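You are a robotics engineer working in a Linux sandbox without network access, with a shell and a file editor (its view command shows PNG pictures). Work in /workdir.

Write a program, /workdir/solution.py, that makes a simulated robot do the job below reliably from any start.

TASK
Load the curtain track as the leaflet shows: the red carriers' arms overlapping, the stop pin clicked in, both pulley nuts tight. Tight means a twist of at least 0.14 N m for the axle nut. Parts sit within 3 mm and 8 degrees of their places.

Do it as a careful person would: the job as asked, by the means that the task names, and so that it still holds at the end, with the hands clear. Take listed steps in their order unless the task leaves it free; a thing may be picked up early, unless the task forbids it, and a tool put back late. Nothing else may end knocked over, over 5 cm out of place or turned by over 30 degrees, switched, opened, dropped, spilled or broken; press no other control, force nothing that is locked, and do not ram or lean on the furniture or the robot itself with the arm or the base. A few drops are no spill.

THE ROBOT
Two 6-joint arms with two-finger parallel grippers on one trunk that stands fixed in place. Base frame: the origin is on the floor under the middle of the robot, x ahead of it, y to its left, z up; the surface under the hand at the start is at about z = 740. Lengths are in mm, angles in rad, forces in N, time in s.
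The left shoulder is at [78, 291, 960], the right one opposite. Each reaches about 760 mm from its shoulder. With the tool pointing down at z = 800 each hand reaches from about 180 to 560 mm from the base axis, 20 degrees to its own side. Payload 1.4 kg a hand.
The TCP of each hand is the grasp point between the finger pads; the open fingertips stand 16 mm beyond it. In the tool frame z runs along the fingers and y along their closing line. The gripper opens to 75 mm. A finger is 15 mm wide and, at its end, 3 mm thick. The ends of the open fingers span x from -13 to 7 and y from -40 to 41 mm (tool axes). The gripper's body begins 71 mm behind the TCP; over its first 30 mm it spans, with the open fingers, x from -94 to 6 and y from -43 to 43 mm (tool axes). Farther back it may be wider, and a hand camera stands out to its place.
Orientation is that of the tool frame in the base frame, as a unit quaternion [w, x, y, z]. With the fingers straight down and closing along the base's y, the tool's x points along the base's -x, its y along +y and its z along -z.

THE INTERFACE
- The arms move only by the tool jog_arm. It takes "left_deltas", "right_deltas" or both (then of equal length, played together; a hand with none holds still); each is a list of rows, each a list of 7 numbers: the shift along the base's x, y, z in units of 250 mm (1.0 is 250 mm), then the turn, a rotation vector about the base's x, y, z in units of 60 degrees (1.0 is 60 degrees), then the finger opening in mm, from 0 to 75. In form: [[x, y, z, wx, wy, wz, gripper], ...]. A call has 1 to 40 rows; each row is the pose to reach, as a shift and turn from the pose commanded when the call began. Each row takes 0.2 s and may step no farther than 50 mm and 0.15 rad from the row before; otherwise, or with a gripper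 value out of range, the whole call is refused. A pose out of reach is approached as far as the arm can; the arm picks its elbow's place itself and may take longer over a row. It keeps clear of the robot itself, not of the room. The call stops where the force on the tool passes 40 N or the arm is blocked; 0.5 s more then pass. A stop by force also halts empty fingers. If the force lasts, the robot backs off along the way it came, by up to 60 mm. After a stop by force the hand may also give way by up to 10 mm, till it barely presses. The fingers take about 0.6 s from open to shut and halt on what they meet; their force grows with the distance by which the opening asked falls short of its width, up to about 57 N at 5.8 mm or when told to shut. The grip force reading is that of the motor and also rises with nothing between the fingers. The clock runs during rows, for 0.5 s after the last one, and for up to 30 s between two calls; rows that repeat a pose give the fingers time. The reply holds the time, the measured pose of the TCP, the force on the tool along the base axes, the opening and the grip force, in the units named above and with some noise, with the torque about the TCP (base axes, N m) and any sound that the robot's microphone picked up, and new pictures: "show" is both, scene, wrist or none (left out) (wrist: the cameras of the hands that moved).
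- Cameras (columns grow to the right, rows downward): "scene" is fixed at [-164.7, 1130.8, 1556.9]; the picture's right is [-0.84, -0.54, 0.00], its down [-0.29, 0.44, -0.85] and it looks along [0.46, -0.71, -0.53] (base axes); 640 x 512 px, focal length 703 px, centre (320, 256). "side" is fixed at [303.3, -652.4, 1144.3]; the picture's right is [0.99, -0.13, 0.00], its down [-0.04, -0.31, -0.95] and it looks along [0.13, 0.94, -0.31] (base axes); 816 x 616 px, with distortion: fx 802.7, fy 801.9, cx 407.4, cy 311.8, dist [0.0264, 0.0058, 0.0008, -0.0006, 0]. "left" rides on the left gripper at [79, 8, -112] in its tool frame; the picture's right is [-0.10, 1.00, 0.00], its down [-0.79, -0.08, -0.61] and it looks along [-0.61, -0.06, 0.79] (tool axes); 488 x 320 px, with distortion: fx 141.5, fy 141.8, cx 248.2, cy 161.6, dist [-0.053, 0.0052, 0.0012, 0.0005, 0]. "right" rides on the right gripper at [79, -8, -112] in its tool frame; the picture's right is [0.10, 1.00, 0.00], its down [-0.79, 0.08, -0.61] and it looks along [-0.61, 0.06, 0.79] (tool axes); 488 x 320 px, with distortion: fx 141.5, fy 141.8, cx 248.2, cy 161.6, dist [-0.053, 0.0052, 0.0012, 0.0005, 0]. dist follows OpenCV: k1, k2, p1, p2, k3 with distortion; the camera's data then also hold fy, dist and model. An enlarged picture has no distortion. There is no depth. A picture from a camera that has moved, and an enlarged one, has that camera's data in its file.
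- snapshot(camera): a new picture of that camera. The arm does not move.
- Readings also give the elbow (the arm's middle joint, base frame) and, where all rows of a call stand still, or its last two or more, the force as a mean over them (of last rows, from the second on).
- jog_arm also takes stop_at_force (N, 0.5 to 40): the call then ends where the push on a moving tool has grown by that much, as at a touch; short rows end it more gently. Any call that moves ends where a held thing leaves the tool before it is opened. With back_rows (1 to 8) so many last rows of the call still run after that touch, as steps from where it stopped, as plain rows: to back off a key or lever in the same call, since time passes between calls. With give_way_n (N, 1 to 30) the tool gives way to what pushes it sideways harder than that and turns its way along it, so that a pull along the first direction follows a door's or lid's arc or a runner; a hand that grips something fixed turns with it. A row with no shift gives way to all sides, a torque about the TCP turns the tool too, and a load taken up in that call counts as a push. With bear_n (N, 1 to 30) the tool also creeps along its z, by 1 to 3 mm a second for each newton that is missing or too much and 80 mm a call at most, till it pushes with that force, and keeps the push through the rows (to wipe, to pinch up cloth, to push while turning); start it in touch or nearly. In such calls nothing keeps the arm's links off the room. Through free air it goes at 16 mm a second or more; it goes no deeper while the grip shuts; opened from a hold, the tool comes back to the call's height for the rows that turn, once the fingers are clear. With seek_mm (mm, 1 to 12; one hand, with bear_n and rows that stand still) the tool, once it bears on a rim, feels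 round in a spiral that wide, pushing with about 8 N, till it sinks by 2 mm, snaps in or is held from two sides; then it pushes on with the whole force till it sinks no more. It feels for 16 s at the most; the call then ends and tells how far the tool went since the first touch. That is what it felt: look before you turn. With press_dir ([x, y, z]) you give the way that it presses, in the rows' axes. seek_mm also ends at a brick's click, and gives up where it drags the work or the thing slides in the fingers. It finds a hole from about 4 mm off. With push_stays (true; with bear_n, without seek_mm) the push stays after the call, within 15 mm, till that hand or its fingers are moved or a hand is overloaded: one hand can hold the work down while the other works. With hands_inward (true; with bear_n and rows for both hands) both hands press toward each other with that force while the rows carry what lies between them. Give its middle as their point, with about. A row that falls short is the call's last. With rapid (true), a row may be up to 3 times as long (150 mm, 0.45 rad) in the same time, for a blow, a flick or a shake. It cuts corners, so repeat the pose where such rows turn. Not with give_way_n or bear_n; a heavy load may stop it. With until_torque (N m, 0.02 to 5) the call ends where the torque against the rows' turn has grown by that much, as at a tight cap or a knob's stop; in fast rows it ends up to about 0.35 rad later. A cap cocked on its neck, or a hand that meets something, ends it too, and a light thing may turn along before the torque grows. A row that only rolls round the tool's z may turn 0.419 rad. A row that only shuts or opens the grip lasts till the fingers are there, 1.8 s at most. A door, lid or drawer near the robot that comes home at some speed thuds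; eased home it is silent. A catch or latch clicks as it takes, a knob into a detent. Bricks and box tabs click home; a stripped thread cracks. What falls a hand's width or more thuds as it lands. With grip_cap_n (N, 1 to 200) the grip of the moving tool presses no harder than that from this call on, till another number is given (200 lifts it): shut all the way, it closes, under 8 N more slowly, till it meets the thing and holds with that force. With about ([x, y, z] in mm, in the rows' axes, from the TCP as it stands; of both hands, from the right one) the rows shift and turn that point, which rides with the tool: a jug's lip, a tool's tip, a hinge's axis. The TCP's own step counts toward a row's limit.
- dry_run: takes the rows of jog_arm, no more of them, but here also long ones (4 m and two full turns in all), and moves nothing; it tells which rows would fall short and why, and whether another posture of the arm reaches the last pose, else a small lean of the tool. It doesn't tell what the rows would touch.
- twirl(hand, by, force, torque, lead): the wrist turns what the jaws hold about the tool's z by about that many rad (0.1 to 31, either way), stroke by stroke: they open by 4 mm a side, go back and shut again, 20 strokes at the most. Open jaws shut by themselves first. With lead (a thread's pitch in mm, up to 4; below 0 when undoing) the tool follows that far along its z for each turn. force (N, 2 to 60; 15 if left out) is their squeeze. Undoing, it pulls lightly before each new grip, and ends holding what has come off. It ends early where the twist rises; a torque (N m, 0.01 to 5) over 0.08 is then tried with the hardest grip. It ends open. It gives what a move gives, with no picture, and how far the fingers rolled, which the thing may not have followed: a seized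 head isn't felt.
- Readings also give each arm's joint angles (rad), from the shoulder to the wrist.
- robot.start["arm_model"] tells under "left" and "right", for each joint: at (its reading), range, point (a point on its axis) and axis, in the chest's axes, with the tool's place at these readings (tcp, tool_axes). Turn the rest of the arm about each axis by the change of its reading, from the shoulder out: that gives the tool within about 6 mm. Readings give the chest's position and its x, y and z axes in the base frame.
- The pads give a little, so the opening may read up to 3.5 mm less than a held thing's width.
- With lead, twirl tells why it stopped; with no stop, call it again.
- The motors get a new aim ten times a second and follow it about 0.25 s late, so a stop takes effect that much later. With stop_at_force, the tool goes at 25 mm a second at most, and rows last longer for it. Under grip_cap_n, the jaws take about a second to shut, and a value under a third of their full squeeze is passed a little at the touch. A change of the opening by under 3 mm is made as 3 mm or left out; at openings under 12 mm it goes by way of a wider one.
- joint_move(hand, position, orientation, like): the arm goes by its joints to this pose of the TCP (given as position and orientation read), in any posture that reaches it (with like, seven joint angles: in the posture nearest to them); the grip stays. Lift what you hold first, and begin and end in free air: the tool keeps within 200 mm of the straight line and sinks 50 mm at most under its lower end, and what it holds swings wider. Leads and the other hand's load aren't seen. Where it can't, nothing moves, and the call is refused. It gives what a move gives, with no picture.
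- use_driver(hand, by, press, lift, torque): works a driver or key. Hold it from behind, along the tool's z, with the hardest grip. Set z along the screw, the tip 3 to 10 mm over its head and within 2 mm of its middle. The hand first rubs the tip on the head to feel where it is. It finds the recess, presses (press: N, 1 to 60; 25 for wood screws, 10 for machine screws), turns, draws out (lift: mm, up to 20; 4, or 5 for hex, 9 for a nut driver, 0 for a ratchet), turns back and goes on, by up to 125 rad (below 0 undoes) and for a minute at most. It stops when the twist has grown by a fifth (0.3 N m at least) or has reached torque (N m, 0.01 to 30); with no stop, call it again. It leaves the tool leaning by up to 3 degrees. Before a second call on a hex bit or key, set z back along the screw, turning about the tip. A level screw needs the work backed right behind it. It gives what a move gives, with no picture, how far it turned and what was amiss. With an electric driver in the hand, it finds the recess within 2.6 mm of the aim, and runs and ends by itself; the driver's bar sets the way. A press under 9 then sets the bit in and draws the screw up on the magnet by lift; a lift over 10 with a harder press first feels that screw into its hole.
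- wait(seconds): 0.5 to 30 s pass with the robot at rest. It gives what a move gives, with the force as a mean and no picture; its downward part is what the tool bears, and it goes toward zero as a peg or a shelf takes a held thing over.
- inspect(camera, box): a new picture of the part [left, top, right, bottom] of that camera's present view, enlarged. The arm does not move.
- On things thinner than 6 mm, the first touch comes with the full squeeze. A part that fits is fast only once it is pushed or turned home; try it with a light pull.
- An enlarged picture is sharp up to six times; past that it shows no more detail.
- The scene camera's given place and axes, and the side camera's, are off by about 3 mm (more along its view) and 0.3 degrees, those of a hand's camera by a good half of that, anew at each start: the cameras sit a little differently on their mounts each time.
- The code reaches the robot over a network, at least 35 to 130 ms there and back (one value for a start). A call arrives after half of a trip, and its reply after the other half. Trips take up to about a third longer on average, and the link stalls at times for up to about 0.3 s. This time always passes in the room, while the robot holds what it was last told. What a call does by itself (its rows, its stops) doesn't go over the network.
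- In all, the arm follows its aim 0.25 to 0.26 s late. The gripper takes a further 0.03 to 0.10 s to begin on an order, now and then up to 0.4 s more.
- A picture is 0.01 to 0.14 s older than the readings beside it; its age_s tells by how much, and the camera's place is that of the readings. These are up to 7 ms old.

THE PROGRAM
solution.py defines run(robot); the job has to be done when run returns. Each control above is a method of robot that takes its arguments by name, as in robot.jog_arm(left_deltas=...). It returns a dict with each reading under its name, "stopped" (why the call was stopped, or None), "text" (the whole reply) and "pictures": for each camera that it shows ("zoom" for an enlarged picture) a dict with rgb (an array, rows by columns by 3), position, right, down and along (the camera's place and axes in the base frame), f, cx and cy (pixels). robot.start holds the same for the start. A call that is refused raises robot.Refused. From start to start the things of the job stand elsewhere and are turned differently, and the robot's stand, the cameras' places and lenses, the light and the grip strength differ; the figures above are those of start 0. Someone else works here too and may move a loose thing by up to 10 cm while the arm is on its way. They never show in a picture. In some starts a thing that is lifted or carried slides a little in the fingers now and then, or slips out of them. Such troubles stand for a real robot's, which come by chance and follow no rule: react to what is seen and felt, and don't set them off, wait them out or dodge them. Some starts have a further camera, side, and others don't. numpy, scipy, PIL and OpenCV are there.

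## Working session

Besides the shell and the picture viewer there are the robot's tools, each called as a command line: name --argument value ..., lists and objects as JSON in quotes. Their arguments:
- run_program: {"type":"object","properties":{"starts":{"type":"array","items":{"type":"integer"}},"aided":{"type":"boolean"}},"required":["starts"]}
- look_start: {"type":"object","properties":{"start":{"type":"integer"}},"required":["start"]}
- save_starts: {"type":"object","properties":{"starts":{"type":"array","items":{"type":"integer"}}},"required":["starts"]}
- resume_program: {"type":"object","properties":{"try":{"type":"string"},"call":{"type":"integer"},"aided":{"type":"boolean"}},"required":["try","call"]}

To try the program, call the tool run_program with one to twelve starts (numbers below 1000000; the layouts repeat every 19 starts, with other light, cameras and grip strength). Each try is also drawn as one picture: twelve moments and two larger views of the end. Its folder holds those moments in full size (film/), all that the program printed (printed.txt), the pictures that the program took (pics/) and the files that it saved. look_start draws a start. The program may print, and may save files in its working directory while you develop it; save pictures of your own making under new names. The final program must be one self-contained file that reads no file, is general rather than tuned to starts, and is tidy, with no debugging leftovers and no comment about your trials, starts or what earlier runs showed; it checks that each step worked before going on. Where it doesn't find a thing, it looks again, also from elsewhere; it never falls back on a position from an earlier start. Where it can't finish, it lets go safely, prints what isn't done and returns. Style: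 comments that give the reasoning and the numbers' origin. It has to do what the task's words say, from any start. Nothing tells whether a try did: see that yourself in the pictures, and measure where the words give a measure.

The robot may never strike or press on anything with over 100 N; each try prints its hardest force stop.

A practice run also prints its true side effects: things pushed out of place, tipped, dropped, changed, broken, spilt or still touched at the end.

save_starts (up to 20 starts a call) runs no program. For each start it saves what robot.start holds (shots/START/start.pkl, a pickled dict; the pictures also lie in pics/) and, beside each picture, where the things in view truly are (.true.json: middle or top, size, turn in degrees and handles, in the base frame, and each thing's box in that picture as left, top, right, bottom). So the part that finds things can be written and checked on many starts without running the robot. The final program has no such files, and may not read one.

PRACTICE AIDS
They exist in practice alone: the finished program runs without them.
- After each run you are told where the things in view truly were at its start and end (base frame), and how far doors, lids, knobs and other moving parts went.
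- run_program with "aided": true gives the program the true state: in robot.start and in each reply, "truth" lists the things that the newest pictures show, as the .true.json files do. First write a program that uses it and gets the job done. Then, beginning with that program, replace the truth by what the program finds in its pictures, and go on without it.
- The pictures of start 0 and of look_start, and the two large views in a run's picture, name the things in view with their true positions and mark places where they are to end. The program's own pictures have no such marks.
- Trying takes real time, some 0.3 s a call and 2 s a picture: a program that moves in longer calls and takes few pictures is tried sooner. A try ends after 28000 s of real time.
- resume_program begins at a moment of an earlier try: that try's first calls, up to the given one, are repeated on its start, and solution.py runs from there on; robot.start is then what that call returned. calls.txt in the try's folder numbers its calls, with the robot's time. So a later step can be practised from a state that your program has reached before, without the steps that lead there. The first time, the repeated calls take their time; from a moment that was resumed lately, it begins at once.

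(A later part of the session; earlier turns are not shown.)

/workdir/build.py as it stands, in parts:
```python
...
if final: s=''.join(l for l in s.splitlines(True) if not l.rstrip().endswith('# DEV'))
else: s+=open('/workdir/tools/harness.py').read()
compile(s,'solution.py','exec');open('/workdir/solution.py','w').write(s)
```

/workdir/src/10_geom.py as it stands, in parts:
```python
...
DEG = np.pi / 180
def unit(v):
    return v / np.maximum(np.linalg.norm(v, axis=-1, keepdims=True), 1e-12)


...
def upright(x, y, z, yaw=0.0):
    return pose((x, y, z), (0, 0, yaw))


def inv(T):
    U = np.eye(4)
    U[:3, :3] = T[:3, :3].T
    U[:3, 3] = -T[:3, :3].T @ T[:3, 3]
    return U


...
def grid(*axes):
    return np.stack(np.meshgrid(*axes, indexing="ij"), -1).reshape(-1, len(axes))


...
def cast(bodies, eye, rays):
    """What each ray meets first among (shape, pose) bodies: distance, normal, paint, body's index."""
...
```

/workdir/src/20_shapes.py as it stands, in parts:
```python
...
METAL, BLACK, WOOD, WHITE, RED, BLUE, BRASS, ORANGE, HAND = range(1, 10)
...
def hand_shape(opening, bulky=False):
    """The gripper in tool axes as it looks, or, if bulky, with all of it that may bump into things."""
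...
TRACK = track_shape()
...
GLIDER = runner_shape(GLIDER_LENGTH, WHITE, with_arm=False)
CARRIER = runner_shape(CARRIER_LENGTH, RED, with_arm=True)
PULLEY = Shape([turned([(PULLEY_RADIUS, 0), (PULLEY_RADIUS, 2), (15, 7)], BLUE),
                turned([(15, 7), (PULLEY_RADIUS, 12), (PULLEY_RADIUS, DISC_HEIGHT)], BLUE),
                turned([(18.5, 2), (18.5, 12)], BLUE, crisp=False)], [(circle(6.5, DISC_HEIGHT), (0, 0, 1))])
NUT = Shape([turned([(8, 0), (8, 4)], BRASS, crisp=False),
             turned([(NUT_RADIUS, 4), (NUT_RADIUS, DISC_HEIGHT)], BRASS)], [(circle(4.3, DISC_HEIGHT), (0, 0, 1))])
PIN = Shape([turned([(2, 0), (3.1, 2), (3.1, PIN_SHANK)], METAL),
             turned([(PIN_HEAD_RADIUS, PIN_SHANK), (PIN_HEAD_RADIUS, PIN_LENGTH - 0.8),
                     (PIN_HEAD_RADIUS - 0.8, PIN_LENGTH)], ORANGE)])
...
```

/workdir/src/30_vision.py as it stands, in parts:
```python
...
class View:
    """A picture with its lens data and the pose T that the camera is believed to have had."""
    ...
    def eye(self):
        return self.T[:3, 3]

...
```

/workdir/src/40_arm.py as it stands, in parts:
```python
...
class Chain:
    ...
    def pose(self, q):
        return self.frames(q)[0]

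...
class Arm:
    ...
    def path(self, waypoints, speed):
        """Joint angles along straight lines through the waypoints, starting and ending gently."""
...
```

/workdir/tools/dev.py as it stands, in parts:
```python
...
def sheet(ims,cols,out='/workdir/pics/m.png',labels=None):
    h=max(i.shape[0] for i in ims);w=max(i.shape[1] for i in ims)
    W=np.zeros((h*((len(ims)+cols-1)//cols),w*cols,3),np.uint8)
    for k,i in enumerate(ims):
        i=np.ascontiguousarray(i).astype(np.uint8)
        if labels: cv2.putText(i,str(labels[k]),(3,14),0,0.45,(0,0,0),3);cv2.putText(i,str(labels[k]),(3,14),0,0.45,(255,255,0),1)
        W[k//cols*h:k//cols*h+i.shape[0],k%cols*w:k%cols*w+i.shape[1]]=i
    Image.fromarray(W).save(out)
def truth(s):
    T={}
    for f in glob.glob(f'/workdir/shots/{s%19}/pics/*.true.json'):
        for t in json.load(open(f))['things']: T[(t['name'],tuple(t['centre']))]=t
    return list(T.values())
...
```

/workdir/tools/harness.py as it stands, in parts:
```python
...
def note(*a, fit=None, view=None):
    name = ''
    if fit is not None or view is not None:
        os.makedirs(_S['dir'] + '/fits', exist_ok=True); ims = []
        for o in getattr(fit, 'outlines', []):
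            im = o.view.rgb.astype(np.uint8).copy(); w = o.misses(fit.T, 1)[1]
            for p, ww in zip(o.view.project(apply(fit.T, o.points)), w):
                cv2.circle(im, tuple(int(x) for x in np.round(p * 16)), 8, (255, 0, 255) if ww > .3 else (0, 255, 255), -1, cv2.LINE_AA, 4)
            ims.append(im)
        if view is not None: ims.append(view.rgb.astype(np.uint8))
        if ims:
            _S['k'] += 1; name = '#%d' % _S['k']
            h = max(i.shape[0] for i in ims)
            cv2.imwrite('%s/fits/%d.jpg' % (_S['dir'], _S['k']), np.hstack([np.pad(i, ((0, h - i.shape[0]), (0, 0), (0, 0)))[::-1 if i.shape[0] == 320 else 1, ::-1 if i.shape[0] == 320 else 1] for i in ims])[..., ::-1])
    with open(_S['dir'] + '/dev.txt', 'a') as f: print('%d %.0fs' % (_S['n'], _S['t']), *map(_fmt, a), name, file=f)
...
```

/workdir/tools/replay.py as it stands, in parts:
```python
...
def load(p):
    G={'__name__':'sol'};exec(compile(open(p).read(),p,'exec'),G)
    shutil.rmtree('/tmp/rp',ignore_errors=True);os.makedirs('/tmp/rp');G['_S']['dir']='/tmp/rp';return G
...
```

run_program --starts '[19,20,21,22,23,24,26,27,28,29,30,36]'

```text
start 19: the program ran to its end; ended at 37 s after 24 calls; force stops 0; side effects: none; picture: runs/010_start19/film.png
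truly, at the start (base frame, mm): curtain glider middle [396.0, 128.0, 767.0], turned -94.0 degrees; curtain glider middle [530.0, 42.0, 767.0], turned -124.0 degrees; curtain glider middle [379.0, -7.0, 767.0], turned -107.0 degrees; curtain glider middle [425.0, -102.0, 767.0], turned -67.0 degrees; master carrier middle [389.0, 289.0, 767.0], turned -71.0 degrees; master carrier middle [487.0, 268.0, 767.0], turned 110.0 degrees; curtain glider middle [498.0, 176.0, 767.0], turned -58.0 degrees; curtain glider middle [444.0, 110.0, 767.0], turned -72.0 degrees; curtain glider middle [597.0, 22.0, 767.0], turned -90.0 degrees; curtain glider middle [531.0, -54.0, 767.0], turned -66.0 degrees; cord pulley middle [548.0, 446.0, 747.0], turned -102.0 degrees; cord pulley middle [548.0, 562.0, 747.0], turned -108.0 degrees; stop pin middle [602.0, -130.0, 763.0], turned -90.0 degrees; axle nut middle [418.0, 365.0, 747.0], turned -178.0 degrees; axle nut middle [382.0, 453.0, 747.0], turned -176.0 degrees
truly, at the end (base frame, mm): curtain glider middle [396.0, 128.0, 767.0], turned -94.0 degrees; curtain glider middle [530.0, 42.0, 767.0], turned -124.0 degrees; curtain glider middle [379.0, -7.0, 767.0], turned -107.0 degrees; curtain glider middle [425.0, -102.0, 767.0], turned -67.0 degrees; master carrier middle [389.0, 289.0, 767.0], turned -71.0 degrees; master carrier middle [487.0, 268.0, 767.0], turned 110.0 degrees; curtain glider middle [498.0, 176.0, 767.0], turned -58.0 degrees; curtain glider middle [444.0, 110.0, 767.0], turned -72.0 degrees; curtain glider middle [597.0, 22.0, 767.0], turned -90.0 degrees; curtain glider middle [531.0, -54.0, 767.0], turned -66.0 degrees; cord pulley middle [548.0, 446.0, 747.0], turned -102.0 degrees; cord pulley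 middle [548.0, 562.0, 747.0], turned -108.0 degrees; stop pin middle [602.0, -130.0, 763.0], turned -90.0 degrees; axle nut middle [418.0, 365.0, 747.0], turned -178.0 degrees; axle nut middle [382.0, 453.0, 747.0], turned -176.0 degrees

start 20: the program ran to its end; ended at 37 s after 24 calls; force stops 0; side effects: none; picture: runs/010_start20/film.png
truly, at the start (base frame, mm): curtain glider middle [520.0, 177.0, 767.0], turned -106.0 degrees; curtain glider middle [375.0, 124.0, 767.0], turned -105.0 degrees; curtain glider middle [389.0, 55.0, 767.0], turned -76.0 degrees; curtain glider middle [408.0, -43.0, 767.0], turned -120.0 degrees; master carrier middle [375.0, 223.0, 767.0], turned -99.0 degrees; master carrier middle [540.0, 262.0, 767.0], turned 119.0 degrees; curtain glider middle [471.0, 139.0, 767.0], turned -72.0 degrees; curtain glider middle [552.0, 21.0, 767.0], turned -123.0 degrees; curtain glider middle [453.0, 18.0, 767.0], turned -102.0 degrees; curtain glider middle [506.0, -35.0, 767.0], turned -103.0 degrees; cord pulley middle [529.0, 397.0, 747.0], turned -100.0 degrees; cord pulley middle [534.0, 502.0, 747.0], turned -73.0 degrees; stop pin middle [602.0, -130.0, 763.0], turned -90.0 degrees; axle nut middle [406.0, 340.0, 747.0], turned -171.0 degrees; axle nut middle [421.0, 460.0, 747.0], turned 167.0 degrees
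truly, at the end (base frame, mm): curtain glider middle [520.0, 177.0, 767.0], turned -106.0 degrees; curtain glider middle [375.0, 124.0, 767.0], turned -105.0 degrees; curtain glider middle [389.0, 55.0, 767.0], turned -76.0 degrees; curtain glider middle [408.0, -43.0, 767.0], turned -120.0 degrees; master carrier middle [375.0, 223.0, 767.0], turned -99.0 degrees; master carrier middle [540.0, 262.0, 767.0], turned 119.0 degrees; curtain glider middle [471.0, 139.0, 767.0], turned -72.0 degrees; curtain glider middle [552.0, 21.0, 767.0], turned -123.0 degrees; curtain glider middle [453.0, 18.0, 767.0], turned -102.0 degrees; curtain glider middle [506.0, -35.0, 767.0], turned -103.0 degrees; cord pulley middle [529.0, 397.0, 747.0], turned -100.0 degrees; cord pulley middle [534.0, 502.0, 747.0], turned -73.0 degrees; stop pin middle [602.0, -130.0, 763.0], turned -90.0 degrees; axle nut middle [406.0, 340.0, 747.0], turned -171.0 degrees; axle nut middle [421.0, 460.0, 747.0], turned 167.0 degrees

start 21: the program ran to its end; ended at 37 s after 24 calls; force stops 0; side effects: none; picture: runs/010_start21/film.png
truly, at the start (base frame, mm): curtain glider middle [429.0, 137.0, 767.0], turned -82.0 degrees; curtain glider middle [532.0, 101.0, 767.0], turned -109.0 degrees; curtain glider middle [381.0, 26.0, 767.0], turned -105.0 degrees; curtain glider middle [448.0, -150.0, 767.0], turned -112.0 degrees; master carrier middle [396.0, 274.0, 767.0], turned -98.0 degrees; master carrier middle [493.0, 264.0, 767.0], turned 90.0 degrees; curtain glider middle [508.0, 161.0, 767.0], turned -95.0 degrees; curtain glider middle [549.0, 18.0, 767.0], turned -79.0 degrees; curtain glider middle [456.0, -13.0, 767.0], turned -84.0 degrees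; curtain glider middle [564.0, -76.0, 767.0], turned -109.0 degrees; cord pulley middle [565.0, 432.0, 747.0], turned -79.0 degrees; cord pulley middle [491.0, 412.0, 747.0], turned -68.0 degrees; stop pin middle [602.0, -130.0, 763.0], turned -90.0 degrees; axle nut middle [385.0, 395.0, 747.0], turned 164.0 degrees; axle nut middle [375.0, 471.0, 747.0], turned -161.0 degrees
truly, at the end (base frame, mm): curtain glider middle [429.0, 137.0, 767.0], turned -82.0 degrees; curtain glider middle [532.0, 101.0, 767.0], turned -109.0 degrees; curtain glider middle [381.0, 26.0, 767.0], turned -105.0 degrees; curtain glider middle [448.0, -150.0, 767.0], turned -112.0 degrees; master carrier middle [396.0, 274.0, 767.0], turned -98.0 degrees; master carrier middle [493.0, 264.0, 767.0], turned 90.0 degrees; curtain glider middle [508.0, 161.0, 767.0], turned -95.0 degrees; curtain glider middle [549.0, 18.0, 767.0], turned -79.0 degrees; curtain glider middle [456.0, -13.0, 767.0], turned -84.0 degrees; curtain glider middle [564.0, -76.0, 767.0], turned -109.0 degrees; cord pulley middle [565.0, 432.0, 747.0], turned -79.0 degrees; cord pulley middle [491.0, 412.0, 747.0], turned -68.0 degrees; stop pin middle [602.0, -130.0, 763.0], turned -90.0 degrees; axle nut middle [385.0, 395.0, 747.0], turned 164.0 degrees; axle nut middle [375.0, 471.0, 747.0], turned -161.0 degrees

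start 22: the program ran to its end; ended at 38 s after 24 calls; force stops 0; side effects: none; picture: runs/010_start22/film.png
truly, at the start (base frame, mm): curtain glider middle [475.0, 214.0, 767.0], turned -82.0 degrees; curtain glider middle [531.0, 34.0, 767.0], turned -77.0 degrees; curtain glider middle [412.0, 0.0, 767.0], turned -106.0 degrees; curtain glider middle [514.0, -124.0, 767.0], turned -118.0 degrees; master carrier middle [415.0, 245.0, 767.0], turned -115.0 degrees; master carrier middle [536.0, 208.0, 767.0], turned 98.0 degrees; curtain glider middle [495.0, 124.0, 767.0], turned -88.0 degrees; curtain glider middle [407.0, 171.0, 767.0], turned -58.0 degrees; curtain glider middle [525.0, -22.0, 767.0], turned -119.0 degrees; curtain glider middle [433.0, 59.0, 767.0], turned -128.0 degrees; cord pulley middle [572.0, 436.0, 747.0], turned -96.0 degrees; cord pulley middle [462.0, 514.0, 747.0], turned -84.0 degrees; stop pin middle [602.0, -130.0, 763.0], turned -90.0 degrees; axle nut middle [376.0, 344.0, 747.0], turned -156.0 degrees; axle nut middle [405.0, 405.0, 747.0], turned -153.0 degrees
truly, at the end (base frame, mm): curtain glider middle [475.0, 214.0, 767.0], turned -82.0 degrees; curtain glider middle [531.0, 34.0, 767.0], turned -77.0 degrees; curtain glider middle [412.0, 0.0, 767.0], turned -106.0 degrees; curtain glider middle [514.0, -124.0, 767.0], turned -118.0 degrees; master carrier middle [415.0, 245.0, 767.0], turned -115.0 degrees; master carrier middle [536.0, 208.0, 767.0], turned 98.0 degrees; curtain glider middle [495.0, 124.0, 767.0], turned -88.0 degrees; curtain glider middle [407.0, 171.0, 767.0], turned -58.0 degrees; curtain glider middle [525.0, -22.0, 767.0], turned -119.0 degrees; curtain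 glider middle [433.0, 59.0, 767.0], turned -128.0 degrees; cord pulley middle [572.0, 436.0, 747.0], turned -96.0 degrees; cord pulley middle [462.0, 514.0, 747.0], turned -84.0 degrees; stop pin middle [602.0, -130.0, 763.0], turned -90.0 degrees; axle nut middle [376.0, 344.0, 747.0], turned -156.0 degrees; axle nut middle [405.0, 405.0, 747.0], turned -153.0 degrees

start 23: the program ran to its end; ended at 36 s after 24 calls; force stops 0; side effects: none; picture: runs/010_start23/film.png
truly, at the start (base frame, mm): curtain glider middle [418.0, 206.0, 767.0], turned -79.0 degrees; curtain glider middle [397.0, 80.0, 767.0], turned -70.0 degrees; curtain glider middle [393.0, -4.0, 767.0], turned -117.0 degrees; curtain glider middle [518.0, -4.0, 767.0], turned -74.0 degrees; master carrier middle [504.0, 393.0, 767.0], turned -78.0 degrees; master carrier middle [528.0, 203.0, 767.0], turned 69.0 degrees; curtain glider middle [493.0, 280.0, 767.0], turned -78.0 degrees; curtain glider middle [547.0, 87.0, 767.0], turned -58.0 degrees; curtain glider middle [470.0, -22.0, 767.0], turned -85.0 degrees; curtain glider middle [546.0, -145.0, 767.0], turned -112.0 degrees; cord pulley middle [617.0, 415.0, 747.0], turned -94.0 degrees; cord pulley middle [412.0, 496.0, 747.0], turned -53.0 degrees; stop pin middle [602.0, -130.0, 763.0], turned -90.0 degrees; axle nut middle [368.0, 352.0, 747.0], turned 179.0 degrees; axle nut middle [385.0, 408.0, 747.0], turned 177.0 degrees
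truly, at the end (base frame, mm): curtain glider middle [418.0, 206.0, 767.0], turned -79.0 degrees; curtain glider middle [397.0, 80.0, 767.0], turned -70.0 degrees; curtain glider middle [393.0, -4.0, 767.0], turned -117.0 degrees; curtain glider middle [518.0, -4.0, 767.0], turned -74.0 degrees; master carrier middle [504.0, 393.0, 767.0], turned -78.0 degrees; master carrier middle [528.0, 203.0, 767.0], turned 69.0 degrees; curtain glider middle [493.0, 280.0, 767.0], turned -78.0 degrees; curtain glider middle [547.0, 87.0, 767.0], turned -58.0 degrees; curtain glider middle [470.0, -22.0, 767.0], turned -85.0 degrees; curtain glider middle [546.0, -145.0, 767.0], turned -112.0 degrees; cord pulley middle [617.0, 415.0, 747.0], turned -94.0 degrees; cord pulley middle [412.0, 496.0, 747.0], turned -53.0 degrees; stop pin middle [602.0, -130.0, 763.0], turned -90.0 degrees; axle nut middle [368.0, 352.0, 747.0], turned 179.0 degrees; axle nut middle [385.0, 408.0, 747.0], turned 177.0 degrees

start 24: the program ran to its end; ended at 37 s after 24 calls; force stops 0; side effects: none; picture: runs/010_start24/film.png
truly, at the start (base frame, mm): curtain glider middle [413.0, 160.0, 767.0], turned -105.0 degrees; curtain glider middle [362.0, 52.0, 767.0], turned -93.0 degrees; curtain glider middle [535.0, 50.0, 767.0], turned -73.0 degrees; curtain glider middle [454.0, -145.0, 767.0], turned -110.0 degrees; master carrier middle [405.0, 241.0, 767.0], turned -66.0 degrees; master carrier middle [516.0, 256.0, 767.0], turned 63.0 degrees; curtain glider middle [490.0, 142.0, 767.0], turned -101.0 degrees; curtain glider middle [449.0, 69.0, 767.0], turned -78.0 degrees; curtain glider middle [588.0, -48.0, 767.0], turned -79.0 degrees; curtain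 glider middle [463.0, 17.0, 767.0], turned -95.0 degrees; cord pulley middle [519.0, 374.0, 747.0], turned -110.0 degrees; cord pulley middle [582.0, 515.0, 747.0], turned -72.0 degrees; stop pin middle [602.0, -130.0, 763.0], turned -90.0 degrees; axle nut middle [422.0, 394.0, 747.0], turned -155.0 degrees; axle nut middle [371.0, 454.0, 747.0], turned 148.0 degrees
truly, at the end (base frame, mm): curtain glider middle [413.0, 160.0, 767.0], turned -105.0 degrees; curtain glider middle [362.0, 52.0, 767.0], turned -93.0 degrees; curtain glider middle [535.0, 50.0, 767.0], turned -73.0 degrees; curtain glider middle [454.0, -145.0, 767.0], turned -110.0 degrees; master carrier middle [405.0, 241.0, 767.0], turned -66.0 degrees; master carrier middle [516.0, 256.0, 767.0], turned 63.0 degrees; curtain glider middle [490.0, 142.0, 767.0], turned -101.0 degrees; curtain glider middle [449.0, 69.0, 767.0], turned -78.0 degrees; curtain glider middle [588.0, -48.0, 767.0], turned -79.0 degrees; curtain glider middle [463.0, 17.0, 767.0], turned -95.0 degrees; cord pulley middle [519.0, 374.0, 747.0], turned -110.0 degrees; cord pulley middle [582.0, 515.0, 747.0], turned -72.0 degrees; stop pin middle [602.0, -130.0, 763.0], turned -90.0 degrees; axle nut middle [422.0, 394.0, 747.0], turned -155.0 degrees; axle nut middle [371.0, 454.0, 747.0], turned 148.0 degrees

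start 26: the program ran to its end; ended at 34 s after 24 calls; force stops 0; side effects: none; picture: runs/010_start26/film.png
truly, at the start (base frame, mm): curtain glider middle [414.0, 141.0, 767.0], turned -109.0 degrees; curtain glider middle [367.0, 59.0, 767.0], turned -86.0 degrees; curtain glider middle [528.0, 19.0, 767.0], turned -118.0 degrees; curtain glider middle [466.0, -156.0, 767.0], turned -72.0 degrees; master carrier middle [533.0, 238.0, 767.0], turned -122.0 degrees; master carrier middle [430.0, 247.0, 767.0], turned 92.0 degrees; curtain glider middle [508.0, 158.0, 767.0], turned -67.0 degrees; curtain glider middle [419.0, 74.0, 767.0], turned -91.0 degrees; curtain glider middle [491.0, 74.0, 767.0], turned -66.0 degrees; curtain glider middle [564.0, -60.0, 767.0], turned -60.0 degrees; cord pulley middle [510.0, 388.0, 747.0], turned -82.0 degrees; cord pulley middle [497.0, 530.0, 747.0], turned -73.0 degrees; stop pin middle [602.0, -130.0, 763.0], turned -90.0 degrees; axle nut middle [424.0, 370.0, 747.0], turned -152.0 degrees; axle nut middle [400.0, 424.0, 747.0], turned 171.0 degrees
truly, at the end (base frame, mm): curtain glider middle [414.0, 141.0, 767.0], turned -109.0 degrees; curtain glider middle [367.0, 59.0, 767.0], turned -86.0 degrees; curtain glider middle [528.0, 19.0, 767.0], turned -118.0 degrees; curtain glider middle [466.0, -156.0, 767.0], turned -72.0 degrees; master carrier middle [533.0, 238.0, 767.0], turned -122.0 degrees; master carrier middle [430.0, 247.0, 767.0], turned 92.0 degrees; curtain glider middle [508.0, 158.0, 767.0], turned -67.0 degrees; curtain glider middle [419.0, 74.0, 767.0], turned -91.0 degrees; curtain glider middle [491.0, 74.0, 767.0], turned -66.0 degrees; curtain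 glider middle [564.0, -60.0, 767.0], turned -60.0 degrees; cord pulley middle [510.0, 388.0, 747.0], turned -82.0 degrees; cord pulley middle [497.0, 530.0, 747.0], turned -73.0 degrees; stop pin middle [602.0, -130.0, 763.0], turned -90.0 degrees; axle nut middle [424.0, 370.0, 747.0], turned -152.0 degrees; axle nut middle [400.0, 424.0, 747.0], turned 171.0 degrees

start 27: the program ran to its end; ended at 40 s after 24 calls; force stops 0; side effects: none; picture: runs/010_start27/film.png
truly, at the start (base frame, mm): curtain glider middle [524.0, 66.0, 767.0], turned -92.0 degrees; curtain glider middle [384.0, 116.0, 767.0], turned -73.0 degrees; curtain glider middle [390.0, 39.0, 767.0], turned -66.0 degrees; curtain glider middle [417.0, -121.0, 767.0], turned -91.0 degrees; master carrier middle [519.0, 278.0, 767.0], turned -89.0 degrees; master carrier middle [471.0, 317.0, 767.0], turned 92.0 degrees; curtain glider middle [461.0, 191.0, 767.0], turned -115.0 degrees; curtain glider middle [602.0, 14.0, 767.0], turned -111.0 degrees; curtain glider middle [548.0, -71.0, 767.0], turned -122.0 degrees; curtain glider middle [481.0, -120.0, 767.0], turned -78.0 degrees; cord pulley middle [574.0, 472.0, 747.0], turned -77.0 degrees; cord pulley middle [473.0, 441.0, 747.0], turned -103.0 degrees; stop pin middle [602.0, -130.0, 763.0], turned -90.0 degrees; axle nut middle [404.0, 412.0, 747.0], turned 155.0 degrees; axle nut middle [379.0, 362.0, 747.0], turned -163.0 degrees
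truly, at the end (base frame, mm): curtain glider middle [524.0, 66.0, 767.0], turned -92.0 degrees; curtain glider middle [384.0, 116.0, 767.0], turned -73.0 degrees; curtain glider middle [390.0, 39.0, 767.0], turned -66.0 degrees; curtain glider middle [417.0, -121.0, 767.0], turned -91.0 degrees; master carrier middle [519.0, 278.0, 767.0], turned -89.0 degrees; master carrier middle [471.0, 317.0, 767.0], turned 92.0 degrees; curtain glider middle [461.0, 191.0, 767.0], turned -115.0 degrees; curtain glider middle [602.0, 14.0, 767.0], turned -111.0 degrees; curtain glider middle [548.0, -71.0, 767.0], turned -122.0 degrees; curtain glider middle [481.0, -120.0, 767.0], turned -78.0 degrees; cord pulley middle [574.0, 472.0, 747.0], turned -77.0 degrees; cord pulley middle [473.0, 441.0, 747.0], turned -103.0 degrees; stop pin middle [602.0, -130.0, 763.0], turned -90.0 degrees; axle nut middle [404.0, 412.0, 747.0], turned 155.0 degrees; axle nut middle [379.0, 362.0, 747.0], turned -163.0 degrees

start 28: the program ran to its end; ended at 38 s after 24 calls; force stops 0; side effects: none; picture: runs/010_start28/film.png
truly, at the start (base frame, mm): curtain glider middle [474.0, 198.0, 767.0], turned -73.0 degrees; curtain glider middle [523.0, 112.0, 767.0], turned -125.0 degrees; curtain glider middle [371.0, 110.0, 767.0], turned -63.0 degrees; curtain glider middle [486.0, -136.0, 767.0], turned -109.0 degrees; master carrier middle [399.0, 269.0, 767.0], turned -110.0 degrees; master carrier middle [605.0, 215.0, 767.0], turned 83.0 degrees; curtain glider middle [436.0, 135.0, 767.0], turned -91.0 degrees; curtain glider middle [420.0, 193.0, 767.0], turned -102.0 degrees; curtain glider middle [409.0, 13.0, 767.0], turned -81.0 degrees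; curtain glider middle [528.0, 25.0, 767.0], turned -100.0 degrees; cord pulley middle [536.0, 425.0, 747.0], turned -83.0 degrees; cord pulley middle [514.0, 506.0, 747.0], turned -97.0 degrees; stop pin middle [602.0, -130.0, 763.0], turned -90.0 degrees; axle nut middle [429.0, 343.0, 747.0], turned -176.0 degrees; axle nut middle [383.0, 450.0, 747.0], turned -173.0 degrees
truly, at the end (base frame, mm): curtain glider middle [474.0, 198.0, 767.0], turned -73.0 degrees; curtain glider middle [523.0, 112.0, 767.0], turned -125.0 degrees; curtain glider middle [371.0, 110.0, 767.0], turned -63.0 degrees; curtain glider middle [486.0, -136.0, 767.0], turned -109.0 degrees; master carrier middle [399.0, 269.0, 767.0], turned -110.0 degrees; master carrier middle [605.0, 215.0, 767.0], turned 83.0 degrees; curtain glider middle [436.0, 135.0, 767.0], turned -91.0 degrees; curtain glider middle [420.0, 193.0, 767.0], turned -102.0 degrees; curtain glider middle [409.0, 13.0, 767.0], turned -81.0 degrees; curtain glider middle [528.0, 25.0, 767.0], turned -100.0 degrees; cord pulley middle [536.0, 425.0, 747.0], turned -83.0 degrees; cord pulley middle [514.0, 506.0, 747.0], turned -97.0 degrees; stop pin middle [602.0, -130.0, 763.0], turned -90.0 degrees; axle nut middle [429.0, 343.0, 747.0], turned -176.0 degrees; axle nut middle [383.0, 450.0, 747.0], turned -173.0 degrees

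start 29: the program ran to its end; ended at 34 s after 24 calls; force stops 0; side effects: none; picture: runs/010_start29/film.png
truly, at the start (base frame, mm): curtain glider middle [409.0, 134.0, 767.0], turned -95.0 degrees; curtain glider middle [396.0, 64.0, 767.0], turned -112.0 degrees; curtain glider middle [530.0, -115.0, 767.0], turned -86.0 degrees; curtain glider middle [372.0, -88.0, 767.0], turned -106.0 degrees; master carrier middle [389.0, 238.0, 767.0], turned -84.0 degrees; master carrier middle [542.0, 242.0, 767.0], turned 114.0 degrees; curtain glider middle [485.0, 178.0, 767.0], turned -105.0 degrees; curtain glider middle [496.0, 91.0, 767.0], turned -58.0 degrees; curtain glider middle [438.0, -25.0, 767.0], turned -72.0 degrees; curtain glider middle [514.0, -10.0, 767.0], turned -121.0 degrees; cord pulley middle [571.0, 485.0, 747.0], turned -68.0 degrees; cord pulley middle [540.0, 413.0, 747.0], turned -90.0 degrees; stop pin middle [602.0, -130.0, 763.0], turned -90.0 degrees; axle nut middle [407.0, 361.0, 747.0], turned -162.0 degrees; axle nut middle [404.0, 449.0, 747.0], turned -173.0 degrees
truly, at the end (base frame, mm): curtain glider middle [409.0, 134.0, 767.0], turned -95.0 degrees; curtain glider middle [396.0, 64.0, 767.0], turned -112.0 degrees; curtain glider middle [530.0, -115.0, 767.0], turned -86.0 degrees; curtain glider middle [372.0, -88.0, 767.0], turned -106.0 degrees; master carrier middle [389.0, 238.0, 767.0], turned -84.0 degrees; master carrier middle [542.0, 242.0, 767.0], turned 114.0 degrees; curtain glider middle [485.0, 178.0, 767.0], turned -105.0 degrees; curtain glider middle [496.0, 91.0, 767.0], turned -58.0 degrees; curtain glider middle [438.0, -25.0, 767.0], turned -72.0 degrees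; curtain glider middle [514.0, -10.0, 767.0], turned -121.0 degrees; cord pulley middle [571.0, 485.0, 747.0], turned -68.0 degrees; cord pulley middle [540.0, 413.0, 747.0], turned -90.0 degrees; stop pin middle [602.0, -130.0, 763.0], turned -90.0 degrees; axle nut middle [407.0, 361.0, 747.0], turned -162.0 degrees; axle nut middle [404.0, 449.0, 747.0], turned -173.0 degrees

start 30: the program ran to its end; ended at 32 s after 24 calls; force stops 0; side effects: none; picture: runs/010_start30/film.png
truly, at the start (base frame, mm): curtain glider middle [431.0, 220.0, 767.0], turned -95.0 degrees; curtain glider middle [371.0, 209.0, 767.0], turned -103.0 degrees; curtain glider middle [526.0, 87.0, 767.0], turned -109.0 degrees; curtain glider middle [363.0, 61.0, 767.0], turned -95.0 degrees; master carrier middle [420.0, 321.0, 767.0], turned -79.0 degrees; master carrier middle [484.0, 281.0, 767.0], turned 83.0 degrees; curtain glider middle [435.0, 131.0, 767.0], turned -78.0 degrees; curtain glider middle [544.0, 12.0, 767.0], turned -111.0 degrees; curtain glider middle [604.0, -3.0, 767.0], turned -102.0 degrees; curtain glider middle [474.0, -81.0, 767.0], turned -103.0 degrees; cord pulley middle [490.0, 420.0, 747.0], turned -68.0 degrees; cord pulley middle [583.0, 554.0, 747.0], turned -114.0 degrees; stop pin middle [602.0, -130.0, 763.0], turned -90.0 degrees; axle nut middle [366.0, 382.0, 747.0], turned -175.0 degrees; axle nut middle [502.0, 556.0, 747.0], turned -146.0 degrees
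truly, at the end (base frame, mm): curtain glider middle [431.0, 220.0, 767.0], turned -95.0 degrees; curtain glider middle [371.0, 209.0, 767.0], turned -103.0 degrees; curtain glider middle [526.0, 87.0, 767.0], turned -109.0 degrees; curtain glider middle [363.0, 61.0, 767.0], turned -95.0 degrees; master carrier middle [420.0, 321.0, 767.0], turned -79.0 degrees; master carrier middle [484.0, 281.0, 767.0], turned 83.0 degrees; curtain glider middle [435.0, 131.0, 767.0], turned -78.0 degrees; curtain glider middle [544.0, 12.0, 767.0], turned -111.0 degrees; curtain glider middle [604.0, -3.0, 767.0], turned -102.0 degrees; curtain glider middle [474.0, -81.0, 767.0], turned -103.0 degrees; cord pulley middle [490.0, 420.0, 747.0], turned -68.0 degrees; cord pulley middle [583.0, 554.0, 747.0], turned -114.0 degrees; stop pin middle [602.0, -130.0, 763.0], turned -90.0 degrees; axle nut middle [366.0, 382.0, 747.0], turned -175.0 degrees; axle nut middle [502.0, 556.0, 747.0], turned -146.0 degrees

start 36: the program ran to its end; ended at 34 s after 24 calls; force stops 0; side effects: none; picture: runs/010_start36/film.png
truly, at the start (base frame, mm): curtain glider middle [380.0, 208.0, 767.0], turned -71.0 degrees; curtain glider middle [402.0, 105.0, 767.0], turned -95.0 degrees; curtain glider middle [388.0, 31.0, 767.0], turned -110.0 degrees; curtain glider middle [406.0, -82.0, 767.0], turned -84.0 degrees; master carrier middle [394.0, 285.0, 767.0], turned -93.0 degrees; master carrier middle [482.0, 286.0, 767.0], turned 115.0 degrees; curtain glider middle [455.0, 179.0, 767.0], turned -95.0 degrees; curtain glider middle [525.0, 153.0, 767.0], turned -97.0 degrees; curtain glider middle [572.0, 0.0, 767.0], turned -109.0 degrees; curtain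 glider middle [469.0, -45.0, 767.0], turned -78.0 degrees; cord pulley middle [483.0, 448.0, 747.0], turned -52.0 degrees; cord pulley middle [451.0, 562.0, 747.0], turned -56.0 degrees; stop pin middle [602.0, -80.0, 763.0], turned -90.0 degrees; axle nut middle [372.0, 464.0, 747.0], turned 175.0 degrees; axle nut middle [388.0, 532.0, 747.0], turned -170.0 degrees
truly, at the end (base frame, mm): curtain glider middle [380.0, 208.0, 767.0], turned -71.0 degrees; curtain glider middle [402.0, 105.0, 767.0], turned -95.0 degrees; curtain glider middle [388.0, 31.0, 767.0], turned -110.0 degrees; curtain glider middle [406.0, -82.0, 767.0], turned -84.0 degrees; master carrier middle [394.0, 285.0, 767.0], turned -93.0 degrees; master carrier middle [482.0, 286.0, 767.0], turned 115.0 degrees; curtain glider middle [455.0, 179.0, 767.0], turned -95.0 degrees; curtain glider middle [525.0, 153.0, 767.0], turned -97.0 degrees; curtain glider middle [572.0, 0.0, 767.0], turned -109.0 degrees; curtain glider middle [469.0, -45.0, 767.0], turned -78.0 degrees; cord pulley middle [483.0, 448.0, 747.0], turned -52.0 degrees; cord pulley middle [451.0, 562.0, 747.0], turned -56.0 degrees; stop pin middle [602.0, -80.0, 763.0], turned -90.0 degrees; axle nut middle [372.0, 464.0, 747.0], turned 175.0 degrees; axle nut middle [388.0, 532.0, 747.0], turned -170.0 degrees
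```

```bash
cd /workdir; for d in runs/010*; do echo $d $(grep -E "sight|mount" $d/dev.txt | awk '{printf "%s ", ($3=="mount")?$(NF-1):$(NF-2)}') $(tail -1 $d/dev.txt); done; cat runs/010_start19/dev.txt
```

```text
runs/010_start19 0.88 0.76 0.77 0.89 0.78 0.79 0.80 24 37s END real 59 cpu 12
runs/010_start20 0.89 0.79 0.77 0.82 0.74 0.78 0.76 24 37s END real 47 cpu 11
runs/010_start21 0.89 0.76 0.77 0.87 0.77 0.81 0.80 24 37s END real 50 cpu 11
runs/010_start22 0.90 0.81 0.75 0.89 0.80 0.82 0.81 24 38s END real 51 cpu 11
runs/010_start23 0.90 0.83 0.80 0.86 0.82 0.79 0.78 24 36s END real 43 cpu 9
runs/010_start24 0.90 0.85 0.80 0.89 0.79 0.82 0.83 24 37s END real 50 cpu 12
runs/010_start26 0.87 0.77 0.75 0.84 0.81 0.79 0.79 24 34s END real 46 cpu 10
runs/010_start27 0.90 0.82 0.80 0.85 0.77 0.81 0.79 24 40s END real 62 cpu 13
runs/010_start28 0.90 0.81 0.80 0.88 0.77 0.81 0.79 24 38s END real 48 cpu 12
runs/010_start29 0.84 0.75 0.75 0.86 0.79 0.78 0.74 24 34s END real 56 cpu 12
runs/010_start30 0.88 0.83 0.81 0.87 0.80 0.82 0.79 24 32s END real 36 cpu 7
runs/010_start36 0.91 0.81 0.80 0.86 0.77 0.80 0.78 24 34s END real 50 cpu 10
5 6s track scene [574.9 45.0] -0.00 0.85 
7 16s mount right [-0.8 0.7 -1.1 -0.0 -0.0 0.0] 0.88 #1
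9 16s right -150 -60 12 
9 16s sight right [2.1 -5.8 5.3 -1.0 3.2 1.9] 0.76 743 #2
12 21s right -130 -180 8 
12 21s sight right [0.6 2.7 -1.0 -0.2 -0.2 -0.2] 0.77 735 #3
15 27s mount left [-0.9 -0.6 1.5 -0.0 0.0 -0.0] 0.89 #4
17 27s left -130 260 0 
17 27s sight left [2.6 0.1 1.7 1.2 3.2 -4.0] 0.78 780 #5
20 31s left -130 100 0 
20 31s sight left [1.7 1.9 0.6 -0.4 0.4 0.1] 0.79 890 #6
23 35s left -130 440 8 
23 35s sight left [0.6 -3.5 0.1 0.4 -0.0 0.0] 0.80 810 #7
24 37s END real 59 cpu 12 
```

```bash
cd /workdir && cat > tools/fits.py <<'E'
"""fits.py run cols [width] n n n ... -> pics/m.png"""
import sys;sys.path.insert(0,'/workdir/tools')
from dev import *
d=sys.argv[1];d=d if d[0]=='/' else glob.glob('/workdir/runs/'+d.replace('_','_start'))[0];cols=int(sys.argv[2]);ims=[];names=[]
for n in sys.argv[3:]:
    im=np.array(Image.open(f"{d}/fits/{n.rstrip('ab')}.jpg"))
    if n[-1] in 'ab': im=im[:,:488] if n[-1]=='a' else im[:,-488:]
    ims.append(im);names.append(n)
sheet(ims,cols,labels=names)
E
python tools/fits.py 010_28 3 2a 2b 3b 5b 6b 7b
```

```text
(no output)
```

View /workdir/pics/m.png

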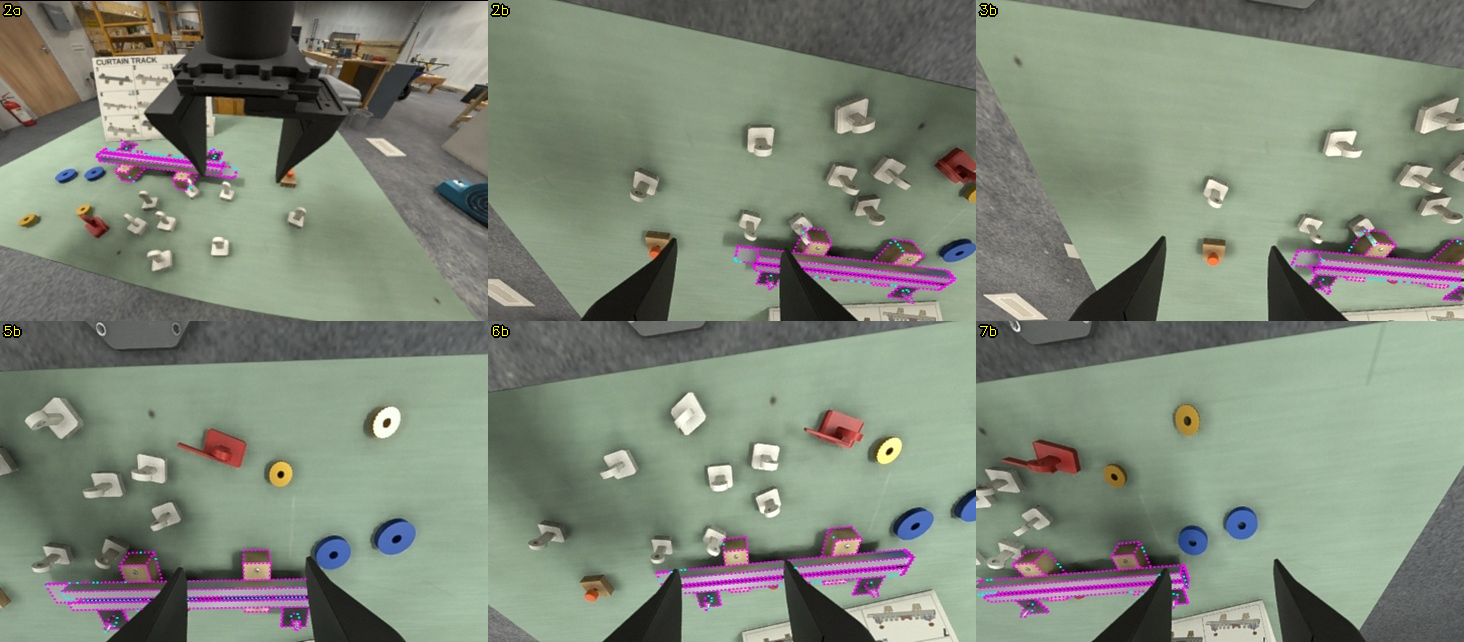

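```bash
cd /workdir && cat >> tools/dev.py <<'E'
KIND={'curtain glider':GLIDER,'master carrier':CARRIER,'cord pulley':PULLEY,'axle nut':NUT,'stop pin':PIN}
def world(s,track=None):
    B=[];D=np.eye(4) if track is None else track@inv(upright(577,95.5 if s%19==17 else 45.5,740))
    for t in truth(s):
        T=upright(*t['centre'][:2],t['foot_top_z'][0],(t['yaw']+90)*DEG)
        if 'carrier' in t['name']: T=T@pose((0,12,0))
        if t['name'] in KIND: B.append((KIND[t['name']],D@T))
    return B
def survey(d):
    track,out=pickle.load(open(d+'/survey.pkl','rb'));R=[]
    for vs,hs in out:
        V=[]
        for x in vs:
            v=View.__new__(View);v.__dict__.update(x);v.rgb=v.rgb.astype(np.float32);v.hands=[(hand_shape(75),h) for h in hs];V.append(v)
        R.append(V)
    return track,R
E
sed -i 's/\[::-1 if i.shape\[0\] == 320 else 1, ::-1 if i.shape\[0\] == 320 else 1\]/[::-1 if i.shape[0] < 400 else 1, ::-1 if i.shape[0] < 400 else 1]/' tools/harness.py
cat > /tmp/t.py <<'E'
import sys;sys.path.insert(0,'/workdir/tools')
from dev import *
A={}
for d in sorted(glob.glob('runs/010*')):
    s=int(d.split('start')[1]);track,R=survey(d);B=[(TRACK,track)]+world(s,track)
    for k,(f,v) in enumerate(R):
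        px=grid(np.arange(0,v.size[0],2),np.arange(0,v.size[1],2));rays=unit(np.c_[(px-v.centre)/v.focal,np.ones(len(px))])@v.T[:3,:3].T
        dep,n,paint,_=cast(B+v.hands,v.eye,rays);c=cv2.GaussianBlur(v.rgb,(0,0),.7)[px[:,1],px[:,0]]
        P=v.eye+rays*((740-v.eye[2])/rays[:,2:]);tab=(paint==0)&(P[:,0]>370)&(P[:,0]<620)&(abs(P[:,1]-200)<350)
        m=np.median(c[tab],0);l=np.log(c+6)-np.log(m+6);F=np.c_[l[:,0]-l[:,1],l[:,2]-l[:,1],l[:,1]]
        if k in(0,2): print(s,m,v.size,end='\n' if k else ' ')
        A.setdefault(0,[]).append(F[tab][::10])
        for p in range(1,10): A.setdefault(p,[]).append(F[paint==p])
for p,nm in enumerate('table METAL BLACK WOOD WHITE RED BLUE BRASS ORANGE HAND'.split()):
    print(nm,*np.percentile(np.concatenate(A[p]),[2,15,50,85,98],axis=0).T)
E
OMP_NUM_THREADS=1 python /tmp/t.py
```

```text
19 [121.37 134.88 113.97] [488 321] 19 [133.98 154.28 136.62] [488 321]
20 [147.21 165.11 140.97] [488 321] 20 [145.42 161.4  137.54] [488 321]
21 [131.43 142.69 125.75] [488 321] 21 [147.47 164.72 146.25] [488 321]
22 [141.62 155.12 135.96] [488 321] 22 [166.   177.15 150.23] [488 321]
23 [144.32 160.51 138.23] [488 321] 23 [152.   167.4  144.71] [488 321]
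24 [130.54 145.27 126.74] [488 321] 24 [137.11 159.21 142.17] [488 321]
26 [141.54 152.87 129.59] [488 321] 26 [139.28 153.9  130.69] [488 321]
27 [128.06 145.12 125.87] [488 321] 27 [147.06 161.69 138.84] [488 321]
28 [131.   145.19 122.11] [488 321] 28 [135.76 154.38 132.76] [488 321]
29 [126.03 141.49 118.91] [488 321] 29 [135.2  149.07 127.22] [488 321]
30 [145.65 152.88 125.1 ] [488 321] 30 [158.62 175.4  149.31] [488 321]
36 [132.15 149.68 133.32] [488 321] 36 [142.79 155.58 136.3 ] [488 321]
table [-0.02 -0.01 -0.    0.01  0.07] [-0.04 -0.02 -0.    0.01  0.02] [-0.86 -0.32 -0.    0.1   0.23]
METAL [-0.02  0.05  0.09  0.12  0.22] [-0.11  0.    0.12  0.14  0.17] [-1.41 -0.64 -0.19  0.08  0.21]
BLACK [-0.02  0.03  0.09  0.11  0.13] [0.01 0.05 0.11 0.13 0.15] [-1.15 -0.94 -0.76 -0.38 -0.12]
WOOD [0.1  0.18 0.22 0.25 0.32] [-0.28 -0.24 -0.16 -0.1   0.01] [-1.22 -0.88 -0.47  0.11  0.22]
WHITE [0.04 0.09 0.12 0.13 0.14] [-0.02  0.01  0.06  0.08  0.1 ] [-0.74 -0.36  0.02  0.31  0.41]
RED [0.25 0.61 0.92 1.12 1.37] [-0.12 -0.05  0.03  0.08  0.11] [-2.04 -1.57 -1.03 -0.62 -0.27]
BLUE [-0.42 -0.29 -0.21 -0.12 -0.05] [0.23 0.51 0.64 0.71 0.88] [-1.8  -1.09 -0.39 -0.23 -0.12]
BRASS [0.06 0.1  0.19 0.36 0.45] [-1.08 -0.76 -0.37  0.05  0.12] [-1.22 -0.5   0.13  0.44  0.49]
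ORANGE [0.25 0.48 0.74 0.87 0.93] [-0.82 -0.67 -0.4  -0.17 -0.05] [-1.03 -0.85 -0.39 -0.19 -0.03]
HAND [-0.    0.06  0.1   0.13  0.16] [-0.04  0.    0.04  0.07  0.1 ] [-1.73 -1.6  -1.35 -1.08 -0.35]
```

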